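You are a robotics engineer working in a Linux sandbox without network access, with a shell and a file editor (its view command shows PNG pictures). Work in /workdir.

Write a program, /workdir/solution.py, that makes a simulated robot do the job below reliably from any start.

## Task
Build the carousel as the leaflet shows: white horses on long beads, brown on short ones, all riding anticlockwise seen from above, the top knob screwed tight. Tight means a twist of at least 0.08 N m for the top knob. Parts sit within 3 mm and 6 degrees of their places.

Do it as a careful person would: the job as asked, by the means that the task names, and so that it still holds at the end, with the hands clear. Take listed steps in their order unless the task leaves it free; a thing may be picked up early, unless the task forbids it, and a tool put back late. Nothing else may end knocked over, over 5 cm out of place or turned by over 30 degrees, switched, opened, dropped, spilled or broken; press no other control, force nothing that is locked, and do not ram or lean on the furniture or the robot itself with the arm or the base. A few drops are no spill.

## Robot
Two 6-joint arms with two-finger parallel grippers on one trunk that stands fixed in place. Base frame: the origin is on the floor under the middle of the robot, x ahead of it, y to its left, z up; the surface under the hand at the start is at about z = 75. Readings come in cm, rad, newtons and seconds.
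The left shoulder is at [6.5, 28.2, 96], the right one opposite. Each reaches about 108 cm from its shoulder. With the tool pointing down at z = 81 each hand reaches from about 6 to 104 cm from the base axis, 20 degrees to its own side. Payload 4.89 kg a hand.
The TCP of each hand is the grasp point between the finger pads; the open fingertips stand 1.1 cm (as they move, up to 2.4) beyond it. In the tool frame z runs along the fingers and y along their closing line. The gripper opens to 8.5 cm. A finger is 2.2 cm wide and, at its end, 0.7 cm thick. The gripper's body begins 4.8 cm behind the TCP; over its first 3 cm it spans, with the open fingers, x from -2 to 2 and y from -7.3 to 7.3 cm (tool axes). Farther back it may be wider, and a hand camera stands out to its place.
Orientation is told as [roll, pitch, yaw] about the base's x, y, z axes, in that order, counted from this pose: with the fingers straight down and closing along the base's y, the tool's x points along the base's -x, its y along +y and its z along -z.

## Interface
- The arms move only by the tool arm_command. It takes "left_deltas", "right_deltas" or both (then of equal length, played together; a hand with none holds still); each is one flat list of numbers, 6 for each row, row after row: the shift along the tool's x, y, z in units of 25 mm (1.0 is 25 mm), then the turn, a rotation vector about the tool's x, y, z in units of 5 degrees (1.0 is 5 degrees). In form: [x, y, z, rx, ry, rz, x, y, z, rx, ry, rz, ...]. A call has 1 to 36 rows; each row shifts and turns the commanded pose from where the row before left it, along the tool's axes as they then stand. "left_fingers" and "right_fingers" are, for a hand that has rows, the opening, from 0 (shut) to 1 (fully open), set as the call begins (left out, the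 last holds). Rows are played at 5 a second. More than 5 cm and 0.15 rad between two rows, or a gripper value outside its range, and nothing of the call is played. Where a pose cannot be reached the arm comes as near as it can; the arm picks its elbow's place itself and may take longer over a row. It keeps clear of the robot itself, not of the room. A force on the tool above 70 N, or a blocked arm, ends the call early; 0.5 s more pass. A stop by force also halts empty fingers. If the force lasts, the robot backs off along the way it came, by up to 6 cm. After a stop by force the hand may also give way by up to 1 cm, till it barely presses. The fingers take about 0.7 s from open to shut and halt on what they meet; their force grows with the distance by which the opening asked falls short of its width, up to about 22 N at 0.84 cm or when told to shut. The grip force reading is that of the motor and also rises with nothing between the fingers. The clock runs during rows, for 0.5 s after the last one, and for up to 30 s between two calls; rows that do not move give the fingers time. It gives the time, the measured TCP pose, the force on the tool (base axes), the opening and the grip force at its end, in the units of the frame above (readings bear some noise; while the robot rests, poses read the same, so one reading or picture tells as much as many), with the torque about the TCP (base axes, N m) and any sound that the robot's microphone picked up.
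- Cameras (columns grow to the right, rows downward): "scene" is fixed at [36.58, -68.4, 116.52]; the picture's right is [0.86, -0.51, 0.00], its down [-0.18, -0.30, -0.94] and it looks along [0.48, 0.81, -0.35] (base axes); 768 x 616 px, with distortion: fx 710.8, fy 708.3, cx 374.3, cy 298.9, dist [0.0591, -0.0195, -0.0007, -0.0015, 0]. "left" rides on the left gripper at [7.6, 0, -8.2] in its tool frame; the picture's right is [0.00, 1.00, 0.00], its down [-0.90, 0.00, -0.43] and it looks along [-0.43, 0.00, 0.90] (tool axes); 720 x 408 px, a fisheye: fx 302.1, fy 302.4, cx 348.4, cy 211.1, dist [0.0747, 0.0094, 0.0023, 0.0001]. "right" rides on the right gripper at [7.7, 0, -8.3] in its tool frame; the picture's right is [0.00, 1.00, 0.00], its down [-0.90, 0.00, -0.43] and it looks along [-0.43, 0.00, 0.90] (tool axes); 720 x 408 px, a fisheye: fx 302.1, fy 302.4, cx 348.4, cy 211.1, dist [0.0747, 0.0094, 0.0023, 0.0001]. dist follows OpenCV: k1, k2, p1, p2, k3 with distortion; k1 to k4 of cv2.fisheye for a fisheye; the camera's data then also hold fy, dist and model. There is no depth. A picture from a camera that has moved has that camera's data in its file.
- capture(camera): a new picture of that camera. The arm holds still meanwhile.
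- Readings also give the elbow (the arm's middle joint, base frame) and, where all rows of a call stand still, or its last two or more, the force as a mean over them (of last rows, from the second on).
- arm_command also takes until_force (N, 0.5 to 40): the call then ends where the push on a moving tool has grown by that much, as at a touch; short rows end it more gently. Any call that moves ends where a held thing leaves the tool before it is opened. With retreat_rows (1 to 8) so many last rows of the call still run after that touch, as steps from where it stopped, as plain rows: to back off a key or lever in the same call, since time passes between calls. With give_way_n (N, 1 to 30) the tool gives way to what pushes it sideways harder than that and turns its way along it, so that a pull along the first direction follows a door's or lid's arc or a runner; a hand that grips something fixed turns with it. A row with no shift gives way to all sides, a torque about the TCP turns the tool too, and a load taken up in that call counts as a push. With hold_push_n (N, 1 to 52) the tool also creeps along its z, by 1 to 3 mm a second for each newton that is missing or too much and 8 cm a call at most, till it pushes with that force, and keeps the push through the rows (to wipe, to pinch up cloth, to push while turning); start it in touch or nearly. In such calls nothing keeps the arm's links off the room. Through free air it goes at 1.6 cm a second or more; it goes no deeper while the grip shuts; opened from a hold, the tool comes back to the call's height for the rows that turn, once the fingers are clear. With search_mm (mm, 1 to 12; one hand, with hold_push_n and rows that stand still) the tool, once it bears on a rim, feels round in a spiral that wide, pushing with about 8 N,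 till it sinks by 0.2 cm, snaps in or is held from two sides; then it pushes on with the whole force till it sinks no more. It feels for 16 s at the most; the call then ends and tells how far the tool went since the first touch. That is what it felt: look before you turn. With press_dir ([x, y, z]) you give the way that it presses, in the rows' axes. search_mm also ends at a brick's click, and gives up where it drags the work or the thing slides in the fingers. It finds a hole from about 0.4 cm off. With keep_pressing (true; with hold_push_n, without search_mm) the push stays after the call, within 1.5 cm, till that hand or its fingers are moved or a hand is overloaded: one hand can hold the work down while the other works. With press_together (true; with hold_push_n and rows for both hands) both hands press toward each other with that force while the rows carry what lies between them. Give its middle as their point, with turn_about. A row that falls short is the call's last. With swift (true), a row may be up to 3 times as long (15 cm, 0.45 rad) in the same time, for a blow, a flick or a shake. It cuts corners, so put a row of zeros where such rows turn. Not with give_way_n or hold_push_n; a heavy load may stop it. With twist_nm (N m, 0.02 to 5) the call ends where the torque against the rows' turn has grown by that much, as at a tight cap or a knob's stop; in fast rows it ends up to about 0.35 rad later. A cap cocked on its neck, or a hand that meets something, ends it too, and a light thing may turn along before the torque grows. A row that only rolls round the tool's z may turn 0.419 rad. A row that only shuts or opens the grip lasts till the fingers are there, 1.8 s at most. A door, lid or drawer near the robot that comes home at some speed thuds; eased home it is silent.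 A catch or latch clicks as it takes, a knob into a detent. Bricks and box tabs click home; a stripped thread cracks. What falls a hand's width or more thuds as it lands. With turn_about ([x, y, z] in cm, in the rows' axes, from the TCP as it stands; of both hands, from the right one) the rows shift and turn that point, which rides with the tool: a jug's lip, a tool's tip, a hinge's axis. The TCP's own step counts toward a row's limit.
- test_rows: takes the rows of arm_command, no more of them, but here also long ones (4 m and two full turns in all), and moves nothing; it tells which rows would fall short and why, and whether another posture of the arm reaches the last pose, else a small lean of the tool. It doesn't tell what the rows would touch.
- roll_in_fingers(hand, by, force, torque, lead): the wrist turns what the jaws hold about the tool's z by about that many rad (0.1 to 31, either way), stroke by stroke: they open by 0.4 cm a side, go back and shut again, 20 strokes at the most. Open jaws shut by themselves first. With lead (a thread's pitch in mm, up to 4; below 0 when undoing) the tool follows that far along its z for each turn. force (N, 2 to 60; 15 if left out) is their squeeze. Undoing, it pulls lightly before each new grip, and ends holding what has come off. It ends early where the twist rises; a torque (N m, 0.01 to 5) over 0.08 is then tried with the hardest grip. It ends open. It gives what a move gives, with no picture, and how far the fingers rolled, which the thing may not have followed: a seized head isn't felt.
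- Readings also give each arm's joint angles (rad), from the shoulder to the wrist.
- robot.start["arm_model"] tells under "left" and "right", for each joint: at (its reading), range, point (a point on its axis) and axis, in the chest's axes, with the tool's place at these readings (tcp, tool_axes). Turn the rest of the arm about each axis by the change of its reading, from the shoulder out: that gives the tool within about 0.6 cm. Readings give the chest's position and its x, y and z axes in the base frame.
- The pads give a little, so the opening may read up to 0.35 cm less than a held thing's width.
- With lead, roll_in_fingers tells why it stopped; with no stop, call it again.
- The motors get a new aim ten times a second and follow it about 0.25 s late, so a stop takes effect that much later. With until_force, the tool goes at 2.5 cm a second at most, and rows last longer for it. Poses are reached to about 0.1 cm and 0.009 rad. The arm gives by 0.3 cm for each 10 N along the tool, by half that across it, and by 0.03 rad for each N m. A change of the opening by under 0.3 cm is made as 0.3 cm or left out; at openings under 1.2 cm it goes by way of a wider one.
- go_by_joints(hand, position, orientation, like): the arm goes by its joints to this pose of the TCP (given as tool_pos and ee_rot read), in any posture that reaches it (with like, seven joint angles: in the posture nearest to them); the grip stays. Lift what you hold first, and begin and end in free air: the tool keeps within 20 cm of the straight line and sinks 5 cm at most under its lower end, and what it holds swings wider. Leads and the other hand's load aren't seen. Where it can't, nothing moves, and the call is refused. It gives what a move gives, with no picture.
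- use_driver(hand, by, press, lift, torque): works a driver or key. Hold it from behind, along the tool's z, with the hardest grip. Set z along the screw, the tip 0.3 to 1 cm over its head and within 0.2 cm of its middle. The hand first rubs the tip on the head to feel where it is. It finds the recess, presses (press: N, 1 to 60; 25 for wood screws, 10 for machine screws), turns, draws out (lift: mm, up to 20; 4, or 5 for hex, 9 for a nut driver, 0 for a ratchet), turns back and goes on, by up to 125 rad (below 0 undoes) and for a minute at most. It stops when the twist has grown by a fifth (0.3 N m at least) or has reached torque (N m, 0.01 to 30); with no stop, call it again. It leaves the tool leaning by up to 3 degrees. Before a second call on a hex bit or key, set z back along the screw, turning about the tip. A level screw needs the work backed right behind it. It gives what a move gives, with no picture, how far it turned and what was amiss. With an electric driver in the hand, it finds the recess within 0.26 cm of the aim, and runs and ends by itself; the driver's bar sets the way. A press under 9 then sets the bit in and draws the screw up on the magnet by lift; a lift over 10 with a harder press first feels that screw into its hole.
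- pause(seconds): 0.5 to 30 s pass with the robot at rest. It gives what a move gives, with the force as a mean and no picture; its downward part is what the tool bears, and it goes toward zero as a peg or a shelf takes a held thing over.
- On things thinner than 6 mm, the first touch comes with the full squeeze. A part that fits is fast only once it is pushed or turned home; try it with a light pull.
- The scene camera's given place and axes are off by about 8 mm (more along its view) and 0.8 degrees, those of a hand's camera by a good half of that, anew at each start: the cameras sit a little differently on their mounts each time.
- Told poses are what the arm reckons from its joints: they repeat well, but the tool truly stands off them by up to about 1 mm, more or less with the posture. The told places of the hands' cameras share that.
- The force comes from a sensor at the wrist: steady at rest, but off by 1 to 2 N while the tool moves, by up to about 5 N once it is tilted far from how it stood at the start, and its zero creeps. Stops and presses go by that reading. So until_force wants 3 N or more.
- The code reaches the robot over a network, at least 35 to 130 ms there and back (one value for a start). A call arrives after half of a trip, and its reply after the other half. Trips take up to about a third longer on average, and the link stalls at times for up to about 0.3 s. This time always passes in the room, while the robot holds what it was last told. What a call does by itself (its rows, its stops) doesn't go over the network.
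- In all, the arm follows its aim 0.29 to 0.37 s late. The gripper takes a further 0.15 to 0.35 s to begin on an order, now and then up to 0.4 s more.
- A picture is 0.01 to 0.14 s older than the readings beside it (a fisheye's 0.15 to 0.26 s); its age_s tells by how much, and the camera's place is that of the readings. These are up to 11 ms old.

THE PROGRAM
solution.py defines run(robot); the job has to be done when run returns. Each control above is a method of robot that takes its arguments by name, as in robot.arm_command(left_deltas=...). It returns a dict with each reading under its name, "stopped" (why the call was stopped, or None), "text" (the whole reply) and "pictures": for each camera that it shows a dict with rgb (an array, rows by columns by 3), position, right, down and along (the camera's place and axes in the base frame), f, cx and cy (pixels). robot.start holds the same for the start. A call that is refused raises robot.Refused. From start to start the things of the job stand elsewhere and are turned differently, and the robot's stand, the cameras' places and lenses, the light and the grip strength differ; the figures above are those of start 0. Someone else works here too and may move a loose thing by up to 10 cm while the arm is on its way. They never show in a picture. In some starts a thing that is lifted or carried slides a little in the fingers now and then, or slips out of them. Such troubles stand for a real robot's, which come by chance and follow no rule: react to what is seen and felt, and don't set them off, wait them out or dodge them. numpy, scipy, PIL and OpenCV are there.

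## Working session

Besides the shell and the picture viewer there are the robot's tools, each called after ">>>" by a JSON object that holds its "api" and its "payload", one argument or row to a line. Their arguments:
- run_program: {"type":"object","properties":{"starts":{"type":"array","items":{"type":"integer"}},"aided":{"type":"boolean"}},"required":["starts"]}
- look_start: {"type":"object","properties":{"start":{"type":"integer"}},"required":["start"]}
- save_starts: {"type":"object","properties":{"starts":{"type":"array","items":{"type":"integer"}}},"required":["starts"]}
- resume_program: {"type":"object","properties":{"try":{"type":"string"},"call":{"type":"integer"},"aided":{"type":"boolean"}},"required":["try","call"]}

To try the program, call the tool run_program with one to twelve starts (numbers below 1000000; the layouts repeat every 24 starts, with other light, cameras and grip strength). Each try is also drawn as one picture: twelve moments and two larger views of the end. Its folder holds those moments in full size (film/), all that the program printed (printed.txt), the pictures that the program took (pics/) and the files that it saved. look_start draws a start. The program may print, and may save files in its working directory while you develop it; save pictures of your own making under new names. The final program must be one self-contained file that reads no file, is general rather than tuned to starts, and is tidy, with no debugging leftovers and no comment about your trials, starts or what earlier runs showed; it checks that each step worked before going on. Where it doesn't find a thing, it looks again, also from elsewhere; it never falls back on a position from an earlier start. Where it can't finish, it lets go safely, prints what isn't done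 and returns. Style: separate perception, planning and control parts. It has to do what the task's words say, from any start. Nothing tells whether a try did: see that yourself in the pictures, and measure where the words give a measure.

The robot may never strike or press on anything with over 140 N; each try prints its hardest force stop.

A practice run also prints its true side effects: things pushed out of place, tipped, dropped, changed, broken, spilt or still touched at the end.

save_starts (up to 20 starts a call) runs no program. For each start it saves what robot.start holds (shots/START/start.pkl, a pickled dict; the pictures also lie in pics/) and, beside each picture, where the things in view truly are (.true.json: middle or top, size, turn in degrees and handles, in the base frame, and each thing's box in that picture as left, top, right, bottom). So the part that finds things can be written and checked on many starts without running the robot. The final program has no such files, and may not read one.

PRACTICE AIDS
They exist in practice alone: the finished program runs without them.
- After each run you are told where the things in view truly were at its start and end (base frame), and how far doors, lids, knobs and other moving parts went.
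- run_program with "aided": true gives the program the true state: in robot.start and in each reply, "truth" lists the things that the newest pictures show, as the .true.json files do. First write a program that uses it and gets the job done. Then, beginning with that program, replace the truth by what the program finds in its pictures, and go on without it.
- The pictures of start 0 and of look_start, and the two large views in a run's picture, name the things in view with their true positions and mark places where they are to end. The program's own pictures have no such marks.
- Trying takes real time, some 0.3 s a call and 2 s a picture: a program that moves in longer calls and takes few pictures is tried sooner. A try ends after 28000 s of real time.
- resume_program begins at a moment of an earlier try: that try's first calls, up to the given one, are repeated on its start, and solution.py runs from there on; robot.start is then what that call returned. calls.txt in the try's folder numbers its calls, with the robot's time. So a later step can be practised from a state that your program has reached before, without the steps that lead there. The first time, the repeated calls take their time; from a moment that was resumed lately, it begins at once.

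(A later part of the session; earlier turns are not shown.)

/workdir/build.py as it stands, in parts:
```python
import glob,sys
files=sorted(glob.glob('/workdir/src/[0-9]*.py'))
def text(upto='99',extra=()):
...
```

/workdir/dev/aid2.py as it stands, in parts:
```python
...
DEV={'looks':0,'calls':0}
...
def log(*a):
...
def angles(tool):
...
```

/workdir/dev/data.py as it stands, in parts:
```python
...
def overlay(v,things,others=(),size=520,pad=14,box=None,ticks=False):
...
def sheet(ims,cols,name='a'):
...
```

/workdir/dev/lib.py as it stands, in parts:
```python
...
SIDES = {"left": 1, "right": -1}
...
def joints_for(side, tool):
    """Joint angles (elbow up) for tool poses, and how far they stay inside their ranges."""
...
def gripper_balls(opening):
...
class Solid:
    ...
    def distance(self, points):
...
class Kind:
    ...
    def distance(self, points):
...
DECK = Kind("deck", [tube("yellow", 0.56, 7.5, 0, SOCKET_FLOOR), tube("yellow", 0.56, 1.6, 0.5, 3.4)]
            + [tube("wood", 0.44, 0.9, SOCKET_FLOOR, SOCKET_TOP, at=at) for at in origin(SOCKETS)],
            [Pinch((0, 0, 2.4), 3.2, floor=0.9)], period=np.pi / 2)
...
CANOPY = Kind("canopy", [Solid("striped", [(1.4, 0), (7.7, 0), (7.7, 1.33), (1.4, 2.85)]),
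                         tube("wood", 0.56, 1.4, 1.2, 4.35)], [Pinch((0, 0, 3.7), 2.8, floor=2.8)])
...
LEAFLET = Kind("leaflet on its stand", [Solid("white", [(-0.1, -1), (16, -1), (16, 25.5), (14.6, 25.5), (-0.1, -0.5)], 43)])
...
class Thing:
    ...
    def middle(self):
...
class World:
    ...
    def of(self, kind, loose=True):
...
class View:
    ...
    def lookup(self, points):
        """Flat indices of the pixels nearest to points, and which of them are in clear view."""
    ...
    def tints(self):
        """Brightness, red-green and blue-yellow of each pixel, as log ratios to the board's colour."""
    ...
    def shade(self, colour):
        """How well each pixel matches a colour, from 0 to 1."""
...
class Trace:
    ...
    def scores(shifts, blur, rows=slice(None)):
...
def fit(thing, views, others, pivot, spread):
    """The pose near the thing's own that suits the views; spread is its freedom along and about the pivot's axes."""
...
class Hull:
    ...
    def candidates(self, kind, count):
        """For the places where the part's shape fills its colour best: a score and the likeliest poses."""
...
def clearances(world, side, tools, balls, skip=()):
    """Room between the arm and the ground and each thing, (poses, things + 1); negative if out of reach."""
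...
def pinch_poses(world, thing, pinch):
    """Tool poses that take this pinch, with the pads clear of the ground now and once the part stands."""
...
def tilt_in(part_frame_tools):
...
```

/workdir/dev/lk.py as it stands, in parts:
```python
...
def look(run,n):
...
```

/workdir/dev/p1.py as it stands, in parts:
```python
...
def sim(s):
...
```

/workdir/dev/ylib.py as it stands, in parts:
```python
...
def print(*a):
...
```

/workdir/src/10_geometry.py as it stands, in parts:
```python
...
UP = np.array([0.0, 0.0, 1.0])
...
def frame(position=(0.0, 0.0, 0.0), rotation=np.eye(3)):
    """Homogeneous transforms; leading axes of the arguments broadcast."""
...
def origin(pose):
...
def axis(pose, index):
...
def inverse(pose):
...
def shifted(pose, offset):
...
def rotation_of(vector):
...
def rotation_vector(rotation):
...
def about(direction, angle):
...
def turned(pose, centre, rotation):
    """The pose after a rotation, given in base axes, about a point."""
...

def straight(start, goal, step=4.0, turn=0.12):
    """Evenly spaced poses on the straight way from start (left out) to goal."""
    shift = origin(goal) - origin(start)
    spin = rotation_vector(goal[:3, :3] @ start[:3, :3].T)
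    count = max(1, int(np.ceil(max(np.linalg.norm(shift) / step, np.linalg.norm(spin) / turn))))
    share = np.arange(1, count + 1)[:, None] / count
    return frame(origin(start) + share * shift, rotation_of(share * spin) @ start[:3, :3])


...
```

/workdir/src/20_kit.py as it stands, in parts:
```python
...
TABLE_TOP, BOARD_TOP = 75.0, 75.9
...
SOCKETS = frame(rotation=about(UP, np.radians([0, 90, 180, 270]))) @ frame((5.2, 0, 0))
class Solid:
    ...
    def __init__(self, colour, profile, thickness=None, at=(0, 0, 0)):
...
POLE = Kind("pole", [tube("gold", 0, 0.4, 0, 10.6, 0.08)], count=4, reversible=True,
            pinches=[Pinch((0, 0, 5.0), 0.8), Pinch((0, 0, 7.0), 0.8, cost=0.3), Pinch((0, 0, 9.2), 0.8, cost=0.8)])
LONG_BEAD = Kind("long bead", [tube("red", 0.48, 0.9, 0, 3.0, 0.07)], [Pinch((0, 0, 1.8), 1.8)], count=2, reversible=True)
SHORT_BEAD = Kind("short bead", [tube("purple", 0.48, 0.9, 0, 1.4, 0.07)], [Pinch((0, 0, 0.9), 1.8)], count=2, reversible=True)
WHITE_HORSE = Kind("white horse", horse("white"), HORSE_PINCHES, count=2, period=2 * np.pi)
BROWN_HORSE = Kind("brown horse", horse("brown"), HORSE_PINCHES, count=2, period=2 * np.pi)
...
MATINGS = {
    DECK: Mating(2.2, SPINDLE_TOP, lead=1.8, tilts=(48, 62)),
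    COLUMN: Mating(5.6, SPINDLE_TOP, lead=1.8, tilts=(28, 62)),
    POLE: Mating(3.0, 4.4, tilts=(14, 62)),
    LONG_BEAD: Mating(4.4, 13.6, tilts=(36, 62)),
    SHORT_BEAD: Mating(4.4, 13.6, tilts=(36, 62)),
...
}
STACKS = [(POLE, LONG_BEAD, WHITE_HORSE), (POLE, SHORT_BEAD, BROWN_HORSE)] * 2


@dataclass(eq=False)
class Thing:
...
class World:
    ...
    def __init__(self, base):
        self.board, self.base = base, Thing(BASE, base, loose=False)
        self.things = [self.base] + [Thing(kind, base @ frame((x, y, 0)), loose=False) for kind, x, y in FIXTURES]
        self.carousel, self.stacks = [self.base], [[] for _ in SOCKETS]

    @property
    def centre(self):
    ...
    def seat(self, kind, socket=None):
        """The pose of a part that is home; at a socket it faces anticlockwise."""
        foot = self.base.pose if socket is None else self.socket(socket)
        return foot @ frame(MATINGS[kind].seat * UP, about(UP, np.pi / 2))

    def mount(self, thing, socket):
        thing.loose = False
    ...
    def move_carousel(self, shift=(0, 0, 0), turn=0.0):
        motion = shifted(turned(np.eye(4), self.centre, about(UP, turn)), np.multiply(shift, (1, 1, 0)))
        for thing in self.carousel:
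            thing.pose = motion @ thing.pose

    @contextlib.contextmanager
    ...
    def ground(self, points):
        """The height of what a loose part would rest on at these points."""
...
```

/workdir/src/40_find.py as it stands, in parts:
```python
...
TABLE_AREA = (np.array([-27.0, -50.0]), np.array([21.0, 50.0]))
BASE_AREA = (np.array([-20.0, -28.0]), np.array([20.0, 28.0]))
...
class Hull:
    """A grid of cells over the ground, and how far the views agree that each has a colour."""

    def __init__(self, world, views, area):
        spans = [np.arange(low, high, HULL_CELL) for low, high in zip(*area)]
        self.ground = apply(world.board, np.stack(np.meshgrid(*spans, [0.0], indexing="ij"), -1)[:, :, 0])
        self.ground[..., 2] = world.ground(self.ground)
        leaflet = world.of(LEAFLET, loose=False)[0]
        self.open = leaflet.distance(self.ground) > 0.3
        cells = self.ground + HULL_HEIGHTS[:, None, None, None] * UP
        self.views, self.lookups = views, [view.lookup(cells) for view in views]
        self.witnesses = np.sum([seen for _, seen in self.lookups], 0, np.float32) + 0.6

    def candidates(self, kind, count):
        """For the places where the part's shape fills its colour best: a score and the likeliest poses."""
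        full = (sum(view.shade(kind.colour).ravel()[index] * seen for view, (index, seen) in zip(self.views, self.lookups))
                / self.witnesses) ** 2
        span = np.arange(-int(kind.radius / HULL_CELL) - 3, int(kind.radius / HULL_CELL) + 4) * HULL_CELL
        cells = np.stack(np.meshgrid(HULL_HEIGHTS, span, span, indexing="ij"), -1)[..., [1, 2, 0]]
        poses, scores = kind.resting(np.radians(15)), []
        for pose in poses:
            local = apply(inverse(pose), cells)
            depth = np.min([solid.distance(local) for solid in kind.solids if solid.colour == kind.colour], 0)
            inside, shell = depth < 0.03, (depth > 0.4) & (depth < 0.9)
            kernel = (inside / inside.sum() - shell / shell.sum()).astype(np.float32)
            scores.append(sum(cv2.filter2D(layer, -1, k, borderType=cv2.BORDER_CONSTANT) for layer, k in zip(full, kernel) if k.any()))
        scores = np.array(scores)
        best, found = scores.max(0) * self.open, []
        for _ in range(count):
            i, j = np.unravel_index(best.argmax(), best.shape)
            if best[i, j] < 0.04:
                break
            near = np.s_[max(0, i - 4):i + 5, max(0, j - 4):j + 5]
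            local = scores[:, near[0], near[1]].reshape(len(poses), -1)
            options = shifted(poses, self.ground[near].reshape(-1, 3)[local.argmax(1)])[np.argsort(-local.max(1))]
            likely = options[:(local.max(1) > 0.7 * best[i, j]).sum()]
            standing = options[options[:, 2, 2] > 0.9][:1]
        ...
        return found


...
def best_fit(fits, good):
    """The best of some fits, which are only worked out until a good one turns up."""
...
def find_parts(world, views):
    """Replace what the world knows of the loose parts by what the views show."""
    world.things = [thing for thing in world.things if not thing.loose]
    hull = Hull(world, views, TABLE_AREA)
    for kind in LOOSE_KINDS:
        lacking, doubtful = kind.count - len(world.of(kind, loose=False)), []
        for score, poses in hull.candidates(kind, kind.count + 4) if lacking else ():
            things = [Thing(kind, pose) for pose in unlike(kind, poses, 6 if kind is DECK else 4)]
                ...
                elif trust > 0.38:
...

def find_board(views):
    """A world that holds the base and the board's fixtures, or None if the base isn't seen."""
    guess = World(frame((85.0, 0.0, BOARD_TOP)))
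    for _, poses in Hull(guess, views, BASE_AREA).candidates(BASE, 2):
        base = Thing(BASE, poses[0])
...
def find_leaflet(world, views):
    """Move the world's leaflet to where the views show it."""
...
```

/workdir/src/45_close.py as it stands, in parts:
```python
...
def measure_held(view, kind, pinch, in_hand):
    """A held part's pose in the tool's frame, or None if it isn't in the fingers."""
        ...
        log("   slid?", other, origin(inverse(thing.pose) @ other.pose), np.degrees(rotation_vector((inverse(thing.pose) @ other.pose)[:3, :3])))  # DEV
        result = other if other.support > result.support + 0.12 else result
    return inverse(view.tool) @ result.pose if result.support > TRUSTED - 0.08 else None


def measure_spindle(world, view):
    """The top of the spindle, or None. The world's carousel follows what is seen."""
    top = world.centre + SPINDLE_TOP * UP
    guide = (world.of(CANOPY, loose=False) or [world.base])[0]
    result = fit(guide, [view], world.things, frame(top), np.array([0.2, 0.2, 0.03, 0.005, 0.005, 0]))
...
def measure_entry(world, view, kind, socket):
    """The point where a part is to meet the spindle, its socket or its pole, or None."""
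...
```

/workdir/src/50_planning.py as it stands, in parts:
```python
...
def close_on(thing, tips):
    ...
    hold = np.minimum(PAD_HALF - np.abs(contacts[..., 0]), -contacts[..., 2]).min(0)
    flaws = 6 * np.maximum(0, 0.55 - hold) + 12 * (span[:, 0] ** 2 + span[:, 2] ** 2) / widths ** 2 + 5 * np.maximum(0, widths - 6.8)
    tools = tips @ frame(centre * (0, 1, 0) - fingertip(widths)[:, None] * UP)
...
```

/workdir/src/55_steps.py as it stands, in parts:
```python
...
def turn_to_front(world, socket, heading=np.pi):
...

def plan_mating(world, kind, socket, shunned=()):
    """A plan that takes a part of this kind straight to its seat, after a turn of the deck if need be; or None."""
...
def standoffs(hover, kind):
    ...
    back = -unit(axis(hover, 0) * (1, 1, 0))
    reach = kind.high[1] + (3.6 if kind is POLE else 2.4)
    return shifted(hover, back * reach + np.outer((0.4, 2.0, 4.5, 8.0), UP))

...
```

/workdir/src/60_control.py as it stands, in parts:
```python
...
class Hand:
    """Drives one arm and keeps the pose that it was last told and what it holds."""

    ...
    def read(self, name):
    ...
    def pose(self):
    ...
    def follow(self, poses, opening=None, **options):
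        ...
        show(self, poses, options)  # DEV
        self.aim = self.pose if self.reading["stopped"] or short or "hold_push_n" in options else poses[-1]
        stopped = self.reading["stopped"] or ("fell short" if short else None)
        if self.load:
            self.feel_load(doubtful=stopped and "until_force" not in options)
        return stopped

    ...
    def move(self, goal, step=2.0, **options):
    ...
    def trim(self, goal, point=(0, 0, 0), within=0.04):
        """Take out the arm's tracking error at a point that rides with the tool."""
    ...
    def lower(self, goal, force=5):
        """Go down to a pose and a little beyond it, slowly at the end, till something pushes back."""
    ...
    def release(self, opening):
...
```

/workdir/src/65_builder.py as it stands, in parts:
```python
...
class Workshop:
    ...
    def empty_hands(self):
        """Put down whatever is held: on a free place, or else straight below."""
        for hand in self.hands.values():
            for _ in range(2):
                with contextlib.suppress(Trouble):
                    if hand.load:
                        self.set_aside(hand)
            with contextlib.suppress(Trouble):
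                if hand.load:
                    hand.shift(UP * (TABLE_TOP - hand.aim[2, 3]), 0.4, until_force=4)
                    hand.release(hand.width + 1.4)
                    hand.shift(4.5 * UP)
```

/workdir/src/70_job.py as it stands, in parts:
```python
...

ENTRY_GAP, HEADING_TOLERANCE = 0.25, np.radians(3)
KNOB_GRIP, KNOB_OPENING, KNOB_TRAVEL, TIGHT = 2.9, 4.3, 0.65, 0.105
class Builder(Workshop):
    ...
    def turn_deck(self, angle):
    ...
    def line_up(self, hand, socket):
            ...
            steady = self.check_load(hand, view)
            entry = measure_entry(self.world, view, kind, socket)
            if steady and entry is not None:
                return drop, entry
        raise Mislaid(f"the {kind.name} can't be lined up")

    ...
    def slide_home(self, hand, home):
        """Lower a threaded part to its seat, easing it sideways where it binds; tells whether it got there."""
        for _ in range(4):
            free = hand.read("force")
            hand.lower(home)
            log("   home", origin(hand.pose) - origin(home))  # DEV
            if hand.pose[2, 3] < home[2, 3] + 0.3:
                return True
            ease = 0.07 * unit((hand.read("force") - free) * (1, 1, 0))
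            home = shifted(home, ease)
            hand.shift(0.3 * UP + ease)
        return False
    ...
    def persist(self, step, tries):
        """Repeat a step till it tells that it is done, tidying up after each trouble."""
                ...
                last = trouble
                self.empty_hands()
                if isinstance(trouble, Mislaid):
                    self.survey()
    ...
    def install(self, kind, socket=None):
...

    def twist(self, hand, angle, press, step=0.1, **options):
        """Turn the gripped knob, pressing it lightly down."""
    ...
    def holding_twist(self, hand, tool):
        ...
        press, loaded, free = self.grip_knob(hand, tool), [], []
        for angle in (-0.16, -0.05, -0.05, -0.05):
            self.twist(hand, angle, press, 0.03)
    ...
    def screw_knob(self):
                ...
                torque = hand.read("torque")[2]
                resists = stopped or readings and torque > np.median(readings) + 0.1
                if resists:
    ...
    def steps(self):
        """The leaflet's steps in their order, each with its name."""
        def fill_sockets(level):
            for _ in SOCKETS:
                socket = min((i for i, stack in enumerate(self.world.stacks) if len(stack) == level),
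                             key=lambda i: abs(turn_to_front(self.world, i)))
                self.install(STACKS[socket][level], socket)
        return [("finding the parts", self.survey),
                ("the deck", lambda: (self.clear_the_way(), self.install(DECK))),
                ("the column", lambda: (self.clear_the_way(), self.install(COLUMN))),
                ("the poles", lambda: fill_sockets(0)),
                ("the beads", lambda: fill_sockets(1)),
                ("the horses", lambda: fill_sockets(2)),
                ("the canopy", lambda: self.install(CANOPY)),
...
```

```bash
cd /workdir && cp -r src src_old2 && python - <<'EOF'
def sub(f,a,b,n=1):
    p='/workdir/src/'+f; t=open(p).read(); assert t.count(a)>=1,(f,a); open(p,'w').write(t.replace(a,b) if n==0 else t.replace(a,b,n))
# 1 ground
sub('40_find.py',"def __init__(self, world, views, area):","def __init__(self, world, views, area, ground):")
sub('40_find.py',"self.ground[..., 2] = world.ground(self.ground)","self.ground[..., 2] = ground(self.ground)")
sub('40_find.py',"Hull(world, views, TABLE_AREA)","Hull(world, views, TABLE_AREA, world.ground)")
sub('40_find.py',"Hull(guess, views, BASE_AREA)","Hull(guess, views, BASE_AREA, lambda points: BOARD_TOP)")
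# 2 standoffs
sub('55_steps.py',"""    reach = kind.high[1] + (3.6 if kind is POLE else 2.4)
    return shifted(hover, back * reach + np.outer((0.4, 2.0, 4.5, 8.0), UP))""",
"""    reach = 1.15 * kind.high[1] + 3.6
    return shifted(hover, [back * (reach - less) + rise * UP for less in (0.0, 1.3) for rise in (0.4, 2.0, 4.5, 8.0)])""")
# 3 aim
sub('60_control.py',"""        self.aim = self.pose if self.reading["stopped"] or short or "hold_push_n" in options else poses[-1]
        stopped = self.reading["stopped"] or ("fell short" if short else None)
""","""        stopped = self.reading["stopped"] or ("fell short" if short else None)
        drift = 1.0 if stopped or "hold_push_n" in options else min(0.7, 0.15 + 0.05 * np.abs(rows).sum())
        self.aim = between(poses[-1], self.pose, drift)
""")
sub('60_control.py','''"""Drives one arm and keeps the pose that it was last told and what it holds."""''','''"""Drives one arm, and keeps track of its commanded pose (the aim) and of what it holds."""''')
sub('10_geometry.py','''def straight(start, goal, step=4.0, turn=0.12):
    """Evenly spaced poses on the straight way from start (left out) to goal."""
    shift = origin(goal) - origin(start)
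    spin = rotation_vector(goal[:3, :3] @ start[:3, :3].T)
    count = max(1, int(np.ceil(max(np.linalg.norm(shift) / step, np.linalg.norm(spin) / turn))))
    share = np.arange(1, count + 1)[:, None] / count
    return frame(origin(start) + share * shift, rotation_of(share * spin) @ start[:3, :3])
''','''def spin_between(start, goal):
    return rotation_vector(goal[:3, :3] @ start[:3, :3].T)


def between(start, goal, share):
    """The pose, or the poses, a share of the straight way from start to goal."""
    shift, spin = (np.multiply.outer(share, whole) for whole in (origin(goal) - origin(start), spin_between(start, goal)))
    return frame(origin(start) + shift, rotation_of(spin) @ start[:3, :3])


def straight(start, goal, step=4.0, turn=0.12):
    """Evenly spaced poses on the straight way from start (left out) to goal."""
    needed = max(np.linalg.norm(origin(goal) - origin(start)) / step, np.linalg.norm(spin_between(start, goal)) / turn)
    return between(start, goal, np.linspace(0, 1, 1 + max(1, int(np.ceil(needed))))[1:])
''')
# 4 knob
sub('70_job.py',"resists = stopped or readings and torque > np.median(readings) + 0.1","resists = stopped or len(readings) > 0 and torque > np.median(readings) + 0.08")
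sub('70_job.py',"for angle in (-0.16, -0.05, -0.05, -0.05):","for angle in (-0.1, -0.04, -0.04, -0.04):")
# 5 search
sub('50_planning.py',"5 * np.maximum(0, widths - 6.8)","5 * np.maximum(0, widths - 5.4)")
# 6 heading lag
sub('20_kit.py',"STACKS = [(POLE, LONG_BEAD, WHITE_HORSE), (POLE, SHORT_BEAD, BROWN_HORSE)] * 2\n","STACKS = [(POLE, LONG_BEAD, WHITE_HORSE), (POLE, SHORT_BEAD, BROWN_HORSE)] * 2\nHORSE_LAG = 0.033       # the share of the deck's turn that a horse, loose on its pole, doesn't follow\n")
sub('20_kit.py',"""        self.carousel, self.stacks = [self.base], [[] for _ in SOCKETS]
""","""        self.carousel, self.stacks = [self.base], [[] for _ in SOCKETS]
        self.turn_to_come = 0.0
""")
sub('20_kit.py','''"""The pose of a part that is home; at a socket it faces anticlockwise."""''','''"""The pose of a part that is home; at a socket it will face anticlockwise once the deck has made its turn."""''')
sub('20_kit.py',"about(UP, np.pi / 2))\n\n    def mount","about(UP, np.pi / 2 + HORSE_LAG * self.turn_to_come))\n\n    def mount")
sub('20_kit.py',"""            thing.pose = motion @ thing.pose
""","""            thing.pose = motion @ thing.pose @ frame(rotation=about(UP, 0.0 if thing.kind.round else -HORSE_LAG * turn))
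        self.turn_to_come -= turn
""")
sub('70_job.py','''        def fill_sockets(level):
            for _ in SOCKETS:
                socket = min((i for i, stack in enumerate(self.world.stacks) if len(stack) == level),
                             key=lambda i: abs(turn_to_front(self.world, i)))
                self.install(STACKS[socket][level], socket)
        return''','''        return''')
sub('70_job.py',"lambda: fill_sockets(0)","lambda: self.fill_sockets(0)")
sub('70_job.py',"lambda: fill_sockets(1)","lambda: self.fill_sockets(1)")
sub('70_job.py','''("the horses", lambda: fill_sockets(2)),''','''("the horses", lambda: (self.fill_sockets(2), self.finish_turn())),''')
sub('70_job.py','''    def twist(self, hand''','''    def fill_sockets(self, level):
        """Give each socket its pole, its bead or its horse, while the deck is turned on anticlockwise."""
        order, self.world.turn_to_come = plan_round(self.world)
        for socket in order:
            self.install(STACKS[socket][level], socket)

    def finish_turn(self):
        """Bring the deck near the angle that the horses' headings were set for."""
        with contextlib.suppress(Trouble):
            self.persist(lambda: abs(self.world.turn_to_come) < 0.85 or self.turn_deck(self.world.turn_to_come), 3)

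    def twist(self, hand''')
sub('55_steps.py','''def plan_mating(''','''def plan_round(world):
    """The sockets in the order in which an anticlockwise turn brings them to the front, and about that turn's angle."""
    turns = [turn_to_front(world, socket, np.pi + 0.12) for socket in range(len(SOCKETS))]
    first = np.argmin(np.abs(turns))
    return [(first - step) % len(SOCKETS) for step in range(len(SOCKETS))], turns[first] + np.radians(232)


def plan_mating(''')
# 7 trim at the seat
sub('70_job.py','''        for _ in range(4):
            free = hand.read("force")
            hand.lower(home)
            log("   home", origin(hand.pose) - origin(home))  # DEV
            if hand.pose[2, 3] < home[2, 3] + 0.3:
                return True
''','''        for _ in range(4):
            free = hand.read("force")
            if not hand.move(shifted(home, 0.3 * UP), 0.5, until_force=5):
                hand.trim(shifted(home, 0.3 * UP), within=0.06)
                hand.lower(home)
            log("   home", origin(hand.pose) - origin(home))  # DEV
            if hand.pose[2, 3] < home[2, 3] + 0.3:
                return True
''')
sub('70_job.py',"ENTRY_GAP, HEADING_TOLERANCE = 0.25, np.radians(3)","ENTRY_GAP, HEADING_TOLERANCE = 0.25, np.radians(2.5)")
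# 10 fall back on the model's entry
sub('70_job.py','''            entry = measure_entry(self.world, view, kind, socket)
            if steady''','''            entry = measure_entry(self.world, view, kind, socket)
            if entry is None and attempt >= 2:
                entry = origin(self.world.seat(kind, socket)) + (MATINGS[kind].entry - MATINGS[kind].seat) * UP
            if steady''')
# 8 survey after a blind set-down
sub('65_builder.py','''        """Put down whatever is held: on a free place, or else straight below."""
        for hand''','''        """Put down whatever is held: on a free place, or else straight below; tells whether its place is known."""
        known = True
        for hand''')
sub('65_builder.py','''                if hand.load:
                    hand.shift(UP * (TABLE_TOP - hand.aim[2, 3]), 0.4, until_force=4)
                    hand.release(hand.width + 1.4)
                    hand.shift(4.5 * UP)''','''                if hand.load:
                    known = False
                    hand.shift(UP * (TABLE_TOP - hand.aim[2, 3]), 0.4, until_force=4)
                    hand.release(hand.width + 1.4)
                    hand.shift(4.5 * UP)
        return known''')
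sub('70_job.py','''                self.empty_hands()
                if isinstance(trouble, Mislaid):''','''                if not self.empty_hands() or isinstance(trouble, Mislaid):''')
# 9 wide search of a held part
sub('45_close.py','''        result = other if other.support > result.support + 0.12 else result
''','''        result = other if other.support > result.support + 0.12 else result
    if result.support < 0.5 and not kind.round:
        swung = [Thing(kind, turned(thing.pose, origin(pivot), about(way, swing)))
                 for swing in (0.25, -0.25, 0.5, -0.5, 0.8, -0.8) for way in (UP, axis(pivot, 0), axis(pivot, 2))]
        other = best_fit((fit(trial, [view], [], pivot, np.array([0.25, 0.2, 0.25, 0.1, 0.1, 0.1])) for trial in swung), good=0.65)
        log("   swung?", other, origin(inverse(thing.pose) @ other.pose), np.degrees(rotation_vector((inverse(thing.pose) @ other.pose)[:3, :3])))  # DEV
        result = other if other.support > result.support + 0.12 else result
''')
EOF
python build.py 99 dev/aid2.py; cd dev; cat > t1.py <<'EOF'
from lk import *
V=[look('013_start15',n)[0] for n in range(10)]
m=look('013_start15',12)[0].S['mounts']
for v in V: v.camera=v.told@m[v.side]
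w=find_board(V); print(w.centre); find_leaflet(w,V); find_parts(w,V)
v,w6=look('013_start6',11); L=v.load; t=time.time()
print(measure_held(v,L.thing.kind,L.pinch,L.in_hand) is not None,time.time()-t)
EOF
python t1.py
```

```text
[85.11  4.58 75.9 ]
leaflet [sup 0.74 n 789] [102.39   0.83  75.9 ] -6.711547835592828
   cand deck 0.24 0.78 1182.5 [86.47 32.04 77.6 ] 1.0
   cand canopy 0.22 0.7 680.5 [ 86.72 -22.96  78.1 ] 1.0
   cand column 0.6 0.93 273.5 [66.49 16.45 80.1 ] 1.0
   cand pole 0.41 0.79 218.0 [74.02 19.6  81.2 ] 1.0
   cand pole 0.38 0.83 172.5 [74.09 24.61 81.2 ] 1.0
   cand pole 0.34 0.2 234.5 [ 74.11 -25.92  81.24] 1.0
   cand pole 0.33 0.79 138.0 [74.08 29.61 81.21] 1.0
   cand pole 0.26 0.82 267.5 [73.98 14.61 81.19] 1.0
   cand white horse 0.55 0.72 466.0 [72.24  2.05 78.7 ] 1.0
   cand white horse 0.45 0.61 421.5 [78.12 -8.89 78.71] 1.0
   cand white horse 0.33 0.18 448.5 [62.82  7.82 76.65] 0.0
   cand white horse 0.32 0.35 466.5 [ 77.71 -10.76  78.69] 0.99
   cand white horse 0.28 0.16 446.0 [62.81  6.84 76.65] 0.0
   cand brown horse 0.5 0.74 457.5 [64.44 -5.75 78.7 ] 1.0
   cand brown horse 0.46 0.71 488.5 [64.41 34.02 78.71] 1.0
   cand knob 0.6 0.71 176.5 [ 74.1  -26.44  77.8 ] 1.0
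   cand long bead 0.57 0.74 199.5 [ 65.29 -24.65  77.39] 1.0
   cand short bead 0.66 0.71 170.0 [86.89 -7.83 76.6 ] 1.0
   cand short bead 0.61 0.73 172.0 [78.67 17.97 76.59] 1.0
   held brown horse [sup 0.08 n 218] [-0.2  -0.04 -0.04] [ 0.02  0.04 -0.31]
   slid? [sup 0.17 n 230] [ 0.14  1.33 -0.57] [30.16 -5.73  8.29]
   swung? [sup 0.19 n 164] [0.45 0.25 0.3 ] [ -0.57  -1.92 -11.96]
False 2.3943405151367188
```

```bash
cd /workdir/dev && cat > t1.py <<'EOF'
from lk import *
lib.log=lambda *a:None
V=[look('013_start15',n)[0] for n in range(10)]
m=look('013_start15',12)[0].S['mounts']
for v in V: v.camera=v.told@m[v.side]
w=find_board(V)
H=Hull(w,V,TABLE_AREA,w.ground)
for s,p in H.candidates(LONG_BEAD,8): print(round(float(s),2),origin(p[0]))
t=Thing(LONG_BEAD,frame((68.9,6.5,75.9)))
ims=[]
for v in V:
    i,ok=v.lookup(t.middle[None]); c=v.tints.reshape(-1,3)[i[0]]
    print(ok,c,np.degrees(np.arctan2(c[2],c[1])),np.hypot(c[1],c[2]),v.shade('red').ravel()[i])
    if ok[0]: ims.append(overlay(v,[t],size=300,pad=30))
sheet(ims,4)
EOF
python t1.py
```

```text
0.57 [ 65.31 -24.72  75.9 ]
0.54 [ 87.81 -16.32  75.9 ]
0.49 [ 82.11 -18.12  75.9 ]
0.44 [ 80.31 -25.32  75.9 ]
0.43 [ 93.21 -21.72  75.9 ]
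0.41 [ 89.01 -16.62  75.9 ]
0.38 [ 85.11 -29.52  75.9 ]
0.38 [68.91  6.78 75.9 ]
[ True] [-0.48  0.99 -0.63] -32.680164 1.175905 [1.]
[ True] [-1.01  1.18 -0.72] -31.365566 1.379469 [1.]
[ True] [-0.55  1.02 -0.64] -32.10688 1.2036915 [1.]
[False] [-1.18  0.05 -0.12] -66.79964 0.1343921 [0.]
[ True] [-0.47  0.93 -0.6 ] -32.669037 1.1084603 [1.]
[ True] [-0.98  1.16 -0.75] -32.78916 1.377191 [1.]
[ True] [ 0.22  0.07 -0.13] -61.95368 0.14646827 [0.]
[ True] [-0.69  0.83 -0.54] -32.945335 0.9856211 [1.]
[ True] [ 0.3   0.05 -0.13] -69.97313 0.13983159 [0.]
[False] [-0.98  0.07 -0.12] -59.75325 0.13967787 [0.]
```

```bash
cd /workdir && cat > dev/ed.py <<'EOF'
def sub(f,a,b,n=1):
    p='/workdir/src/'+f; t=open(p).read(); assert t.count(a)>=1,(f,a); open(p,'w').write(t.replace(a,b) if n==0 else t.replace(a,b,n))
EOF
cd dev && python - <<'EOF'
from ed import sub
sub('40_find.py','''        leaflet = world.of(LEAFLET, loose=False)[0]
        self.open = leaflet.distance(self.ground) > 0.3
''','''        self.world = world
''')
sub('40_find.py','''        best, found = scores.max(0) * self.open, []
''','''        best, found = scores.max(0), []
        for thing in self.world.things:
            if thing.kind in (LEAFLET, DECK, CANOPY):
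                best[thing.distance(self.ground + 0.3 * UP) < 0] = 0
''')
sub('40_find.py',"hull.candidates(kind, kind.count + 4)","hull.candidates(kind, kind.count + 6)")
EOF
cd .. && python build.py 99 dev/aid2.py; cd dev; cat > t1.py <<'EOF'
from lk import *
for run in sys.argv[1:]:
  V=[look(run,n)[0] for n in range(10)]
  m=look(run,12)[0].S['mounts']
  for v in V: v.camera=v.told@m[v.side]
  lib.log=lambda *a:None
  t=time.time(); w=find_board(V); find_leaflet(w,V); find_parts(w,V)
  print(run,w.centre,len([t for t in w.things if t.loose]),time.time()-t)
EOF
python t1.py 013_start15 013_start3 013_start6; cat p4.py
```

```text
013_start15 [85.11  4.58 75.9 ] 16 21.087295055389404
013_start3 [85.   -5.46 75.9 ] 16 15.699082136154175
013_start6 [84.95 -5.61 75.9 ] 16 14.569336652755737
from p1 import *
V,m=survey('012_start44'); w=find_board(V); find_leaflet(w,V); find_parts(w,V)
for t in w.of(SHORT_BEAD): print(t.middle,t.pose[:3,2])
for t in sim(20).of(SHORT_BEAD): print(t.middle,t.pose[:3,2])
t=max(w.of(SHORT_BEAD),key=lambda t:t.middle[0])
for side in SIDES:
    G=search_grasps(w,t,side); print([(angles(g.tool),round(g.pinch.width,1),round(g.cost,1),round(price_grasp(w,t,g),1)) for g in G[:8]])
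print([(angles(g.tool),round(price_grasp(w,t,g),1)) for g in find_grasps(w,t,fit_for_standing)])
print(plan_staging(w,t))
```

```bash
cd /workdir/dev && cat > p6.py <<'EOF'
from p1 import *
w=sim(20); print(w.centre)
for t in w.things:
    if t.loose and t.middle[0]>88: print(t.kind.name,t.middle,t.pose[:3,2])
t=max(w.of(SHORT_BEAD),key=lambda t:t.middle[0]); p=t.kind.pinches[0]
T=pinch_poses(w,t,p)
for side in SIDES:
    sl=np.minimum(joints_for(side,T)[1],joints_for(side,shifted(T,3.6*UP))[1]); R=clearances(w,side,T,gripper_balls(p.width+.8))
    for T1,s1,r in zip(T,sl,R): print(side[0],angles(T1),int(tilt_in(inverse(t.pose)@T1)),'slack %.2f room %.2f'%(s1,r.min()),(['ground']+[x.kind.name for x in w.things])[r.argmin()],joints_for(side,T1)[0]) if s1>-.31 else 0
EOF
python p6.py
```

```text
[85.   4.5 75.9]
deck [89.4 34.  77.6] [0. 0. 1.]
white horse [96.5  6.5 77.8] [0. 0. 1.]
brown horse [98.2 17.1 75.7] [-0.98  0.21  0.  ]
short bead [96.8 -5.6 75.9] [-0.99  0.1   0.  ]
l (-6, -45) -135 slack -0.30 room -9.00 ground [ 0.31  1.52  0.    0.74  1.42 -2.99]
l (-6, -38) -128 slack -0.30 room -9.00 ground [ 0.32  1.51  0.    0.85  1.44 -2.97]
l (-6, -30) -119 slack -0.30 room -9.00 ground [ 0.32  1.5   0.    0.98  1.46 -2.95]
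l (-6, -15) -104 slack -0.30 room -9.00 ground [ 0.34  1.49  0.    1.24  1.51 -2.92]
l (-6, 0) -89 slack -0.30 room -9.00 ground [ 0.35  1.51  0.    1.51  1.57 -2.89]
l (-6, 15) -74 slack -0.30 room -9.00 ground [ 0.37  1.54  0.    1.79  1.64 -2.89]
l (-6, 30) -59 slack 0.08 room -0.06 ground [ 0.39  1.41  0.38  2.3   1.71 -2.89]
l (-6, 38) -51 slack 0.11 room -0.09 ground [ 0.4   1.36  0.58  2.58  1.75 -2.91]
l (-6, 45) -44 slack 0.10 room -1.40 pole [ 0.41  1.36  0.67  2.78  1.78 -2.92]
l (-6, 50) -39 slack 0.08 room -2.48 pole [ 0.41  1.37  0.7   2.92  1.81 -2.94]
l (-6, 55) -34 slack 0.06 room -3.30 brown horse [ 0.42  1.4   0.71  3.04  1.83 -2.96]
l (-6, 60) -29 slack 0.04 room -4.23 brown horse [ 0.42  1.43  0.7   3.16  1.84 -2.98]
l (174, -45) 44 slack 0.37 room -1.40 pole [0.41 1.36 0.67 2.78 1.78 0.22]
l (174, -38) 51 slack 0.28 room -0.09 ground [0.4  1.36 0.58 2.58 1.75 0.23]
l (174, -30) 59 slack 0.08 room -0.06 ground [0.39 1.41 0.38 2.3  1.71 0.25]
l (174, -15) 74 slack -0.30 room -9.00 ground [0.37 1.54 0.   1.79 1.64 0.26]
l (174, 0) 89 slack -0.30 room -9.00 ground [0.35 1.51 0.   1.51 1.57 0.25]
l (174, 15) 105 slack -0.30 room -9.00 ground [0.34 1.49 0.   1.24 1.51 0.22]
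l (174, 30) 119 slack -0.30 room -9.00 ground [0.32 1.5  0.   0.98 1.46 0.19]
l (174, 38) 128 slack -0.30 room -9.00 ground [0.32 1.51 0.   0.85 1.44 0.17]
l (174, 45) 135 slack -0.30 room -9.00 ground [0.31 1.52 0.   0.74 1.42 0.15]
l (174, 50) 140 slack -0.30 room -9.00 ground [0.31 1.53 0.   0.67 1.41 0.13]
l (174, 55) 145 slack -0.30 room -9.00 ground [0.31 1.54 0.   0.59 1.4  0.12]
l (174, 60) 149 slack -0.30 room -9.00 ground [0.31 1.55 0.   0.51 1.4  0.1 ]
r (-6, -45) -135 slack -0.30 room -9.00 ground [ 0.19  1.52  0.    0.75  1.36 -2.93]
r (-6, -38) -128 slack -0.30 room -9.00 ground [ 0.2   1.5   0.    0.86  1.39 -2.9 ]
r (-6, -30) -119 slack -0.30 room -9.00 ground [ 0.2   1.49  0.    0.99  1.42 -2.87]
r (-6, -15) -104 slack -0.30 room -9.00 ground [ 0.22  1.49  0.    1.24  1.49 -2.82]
r (-6, 0) -89 slack -0.30 room -9.00 ground [ 0.24  1.5   0.    1.5   1.57 -2.79]
r (-6, 15) -74 slack -0.13 room -9.00 ground [ 0.27  1.43  0.22  1.9   1.67 -2.78]
r (-6, 30) -59 slack 0.23 room -0.06 ground [ 0.3   1.24  0.75  2.47  1.77 -2.79]
r (-6, 38) -51 slack 0.22 room -0.09 ground [ 0.31  1.23  0.86  2.7   1.82 -2.8 ]
r (-6, 45) -44 slack 0.19 room -0.10 ground [ 0.33  1.24  0.91  2.89  1.87 -2.83]
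r (-6, 50) -39 slack 0.17 room -0.09 ground [ 0.33  1.26  0.93  3.02  1.9  -2.85]
r (-6, 55) -34 slack 0.15 room -1.19 brown horse [ 0.34  1.29  0.94  3.14  1.93 -2.87]
r (-6, 60) -29 slack 0.12 room -3.52 brown horse [ 0.35  1.33  0.92  3.26  1.96 -2.9 ]
r (174, -45) 44 slack 0.61 room -0.10 ground [0.33 1.24 0.91 2.89 1.87 0.31]
r (174, -38) 51 slack 0.56 room -0.09 ground [0.31 1.23 0.86 2.7  1.82 0.34]
r (174, -30) 59 slack 0.45 room -0.06 ground [0.3  1.24 0.75 2.47 1.77 0.35]
r (174, -15) 74 slack -0.13 room -9.00 ground [0.27 1.43 0.22 1.9  1.67 0.36]
r (174, 0) 89 slack -0.30 room -9.00 ground [0.24 1.5  0.   1.5  1.57 0.35]
r (174, 15) 105 slack -0.30 room -9.00 ground [0.22 1.49 0.   1.24 1.49 0.32]
r (174, 30) 119 slack -0.30 room -9.00 ground [0.2  1.49 0.   0.99 1.42 0.27]
r (174, 38) 128 slack -0.30 room -9.00 ground [0.2  1.5  0.   0.86 1.39 0.24]
r (174, 45) 135 slack -0.30 room -9.00 ground [0.19 1.52 0.   0.75 1.36 0.21]
r (174, 50) 140 slack -0.30 room -9.00 ground [0.19 1.53 0.   0.68 1.35 0.19]
r (174, 55) 145 slack -0.30 room -9.00 ground [0.18 1.54 0.   0.6  1.34 0.17]
r (174, 60) 149 slack -0.30 room -9.00 ground [0.18 1.55 0.   0.52 1.33 0.15]
```

```bash
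cd /workdir; ls; wc -l src/*; ls dev; ls runs | tail -20
```

```text
build.py
dev
pics
runs
shots
solution.py
src
src_old1
src_old2
start0
tr.py
v
    12 src/00_head.py
   203 src/10_geometry.py
   270 src/20_kit.py
   145 src/30_camera.py
   150 src/35_fit.py
   152 src/40_find.py
   117 src/45_close.py
   241 src/50_planning.py
   272 src/55_steps.py
   106 src/60_control.py
   179 src/65_builder.py
   283 src/70_job.py
  2130 total
aid.py
aid2.py
c0.py
c1.py
c2.py
cal004.pkl
cal005.pkl
col1.pkl
col1.py
col2.py
crop.py
data.py
e1.py
e10.py
e2.py
e3.py
e4.py
e5.py
e5lib.py
e6.py
e7.py
e8.py
e9.py
ed.py
f1.py
f2.py
f3.py
f4.py
fake.py
fake2.py
h1.py
k0.py
l1.py
l2.py
l3.py
lib.py
lk.py
m1.py
m2.py
meas.py
mont.py
p1.py
p2.py
p3.py
p4.py
p5.py
p6.py
t1.py
t2.py
xlib.py
ylib.py
004_start7
005_start0
006_start0
007_start0
008_start0
009_start0
010_start0
011_start0
012_start25
012_start31
012_start35
012_start38
012_start42
012_start43
012_start44
012_start46
013_start12
013_start15
013_start3
013_start6
```

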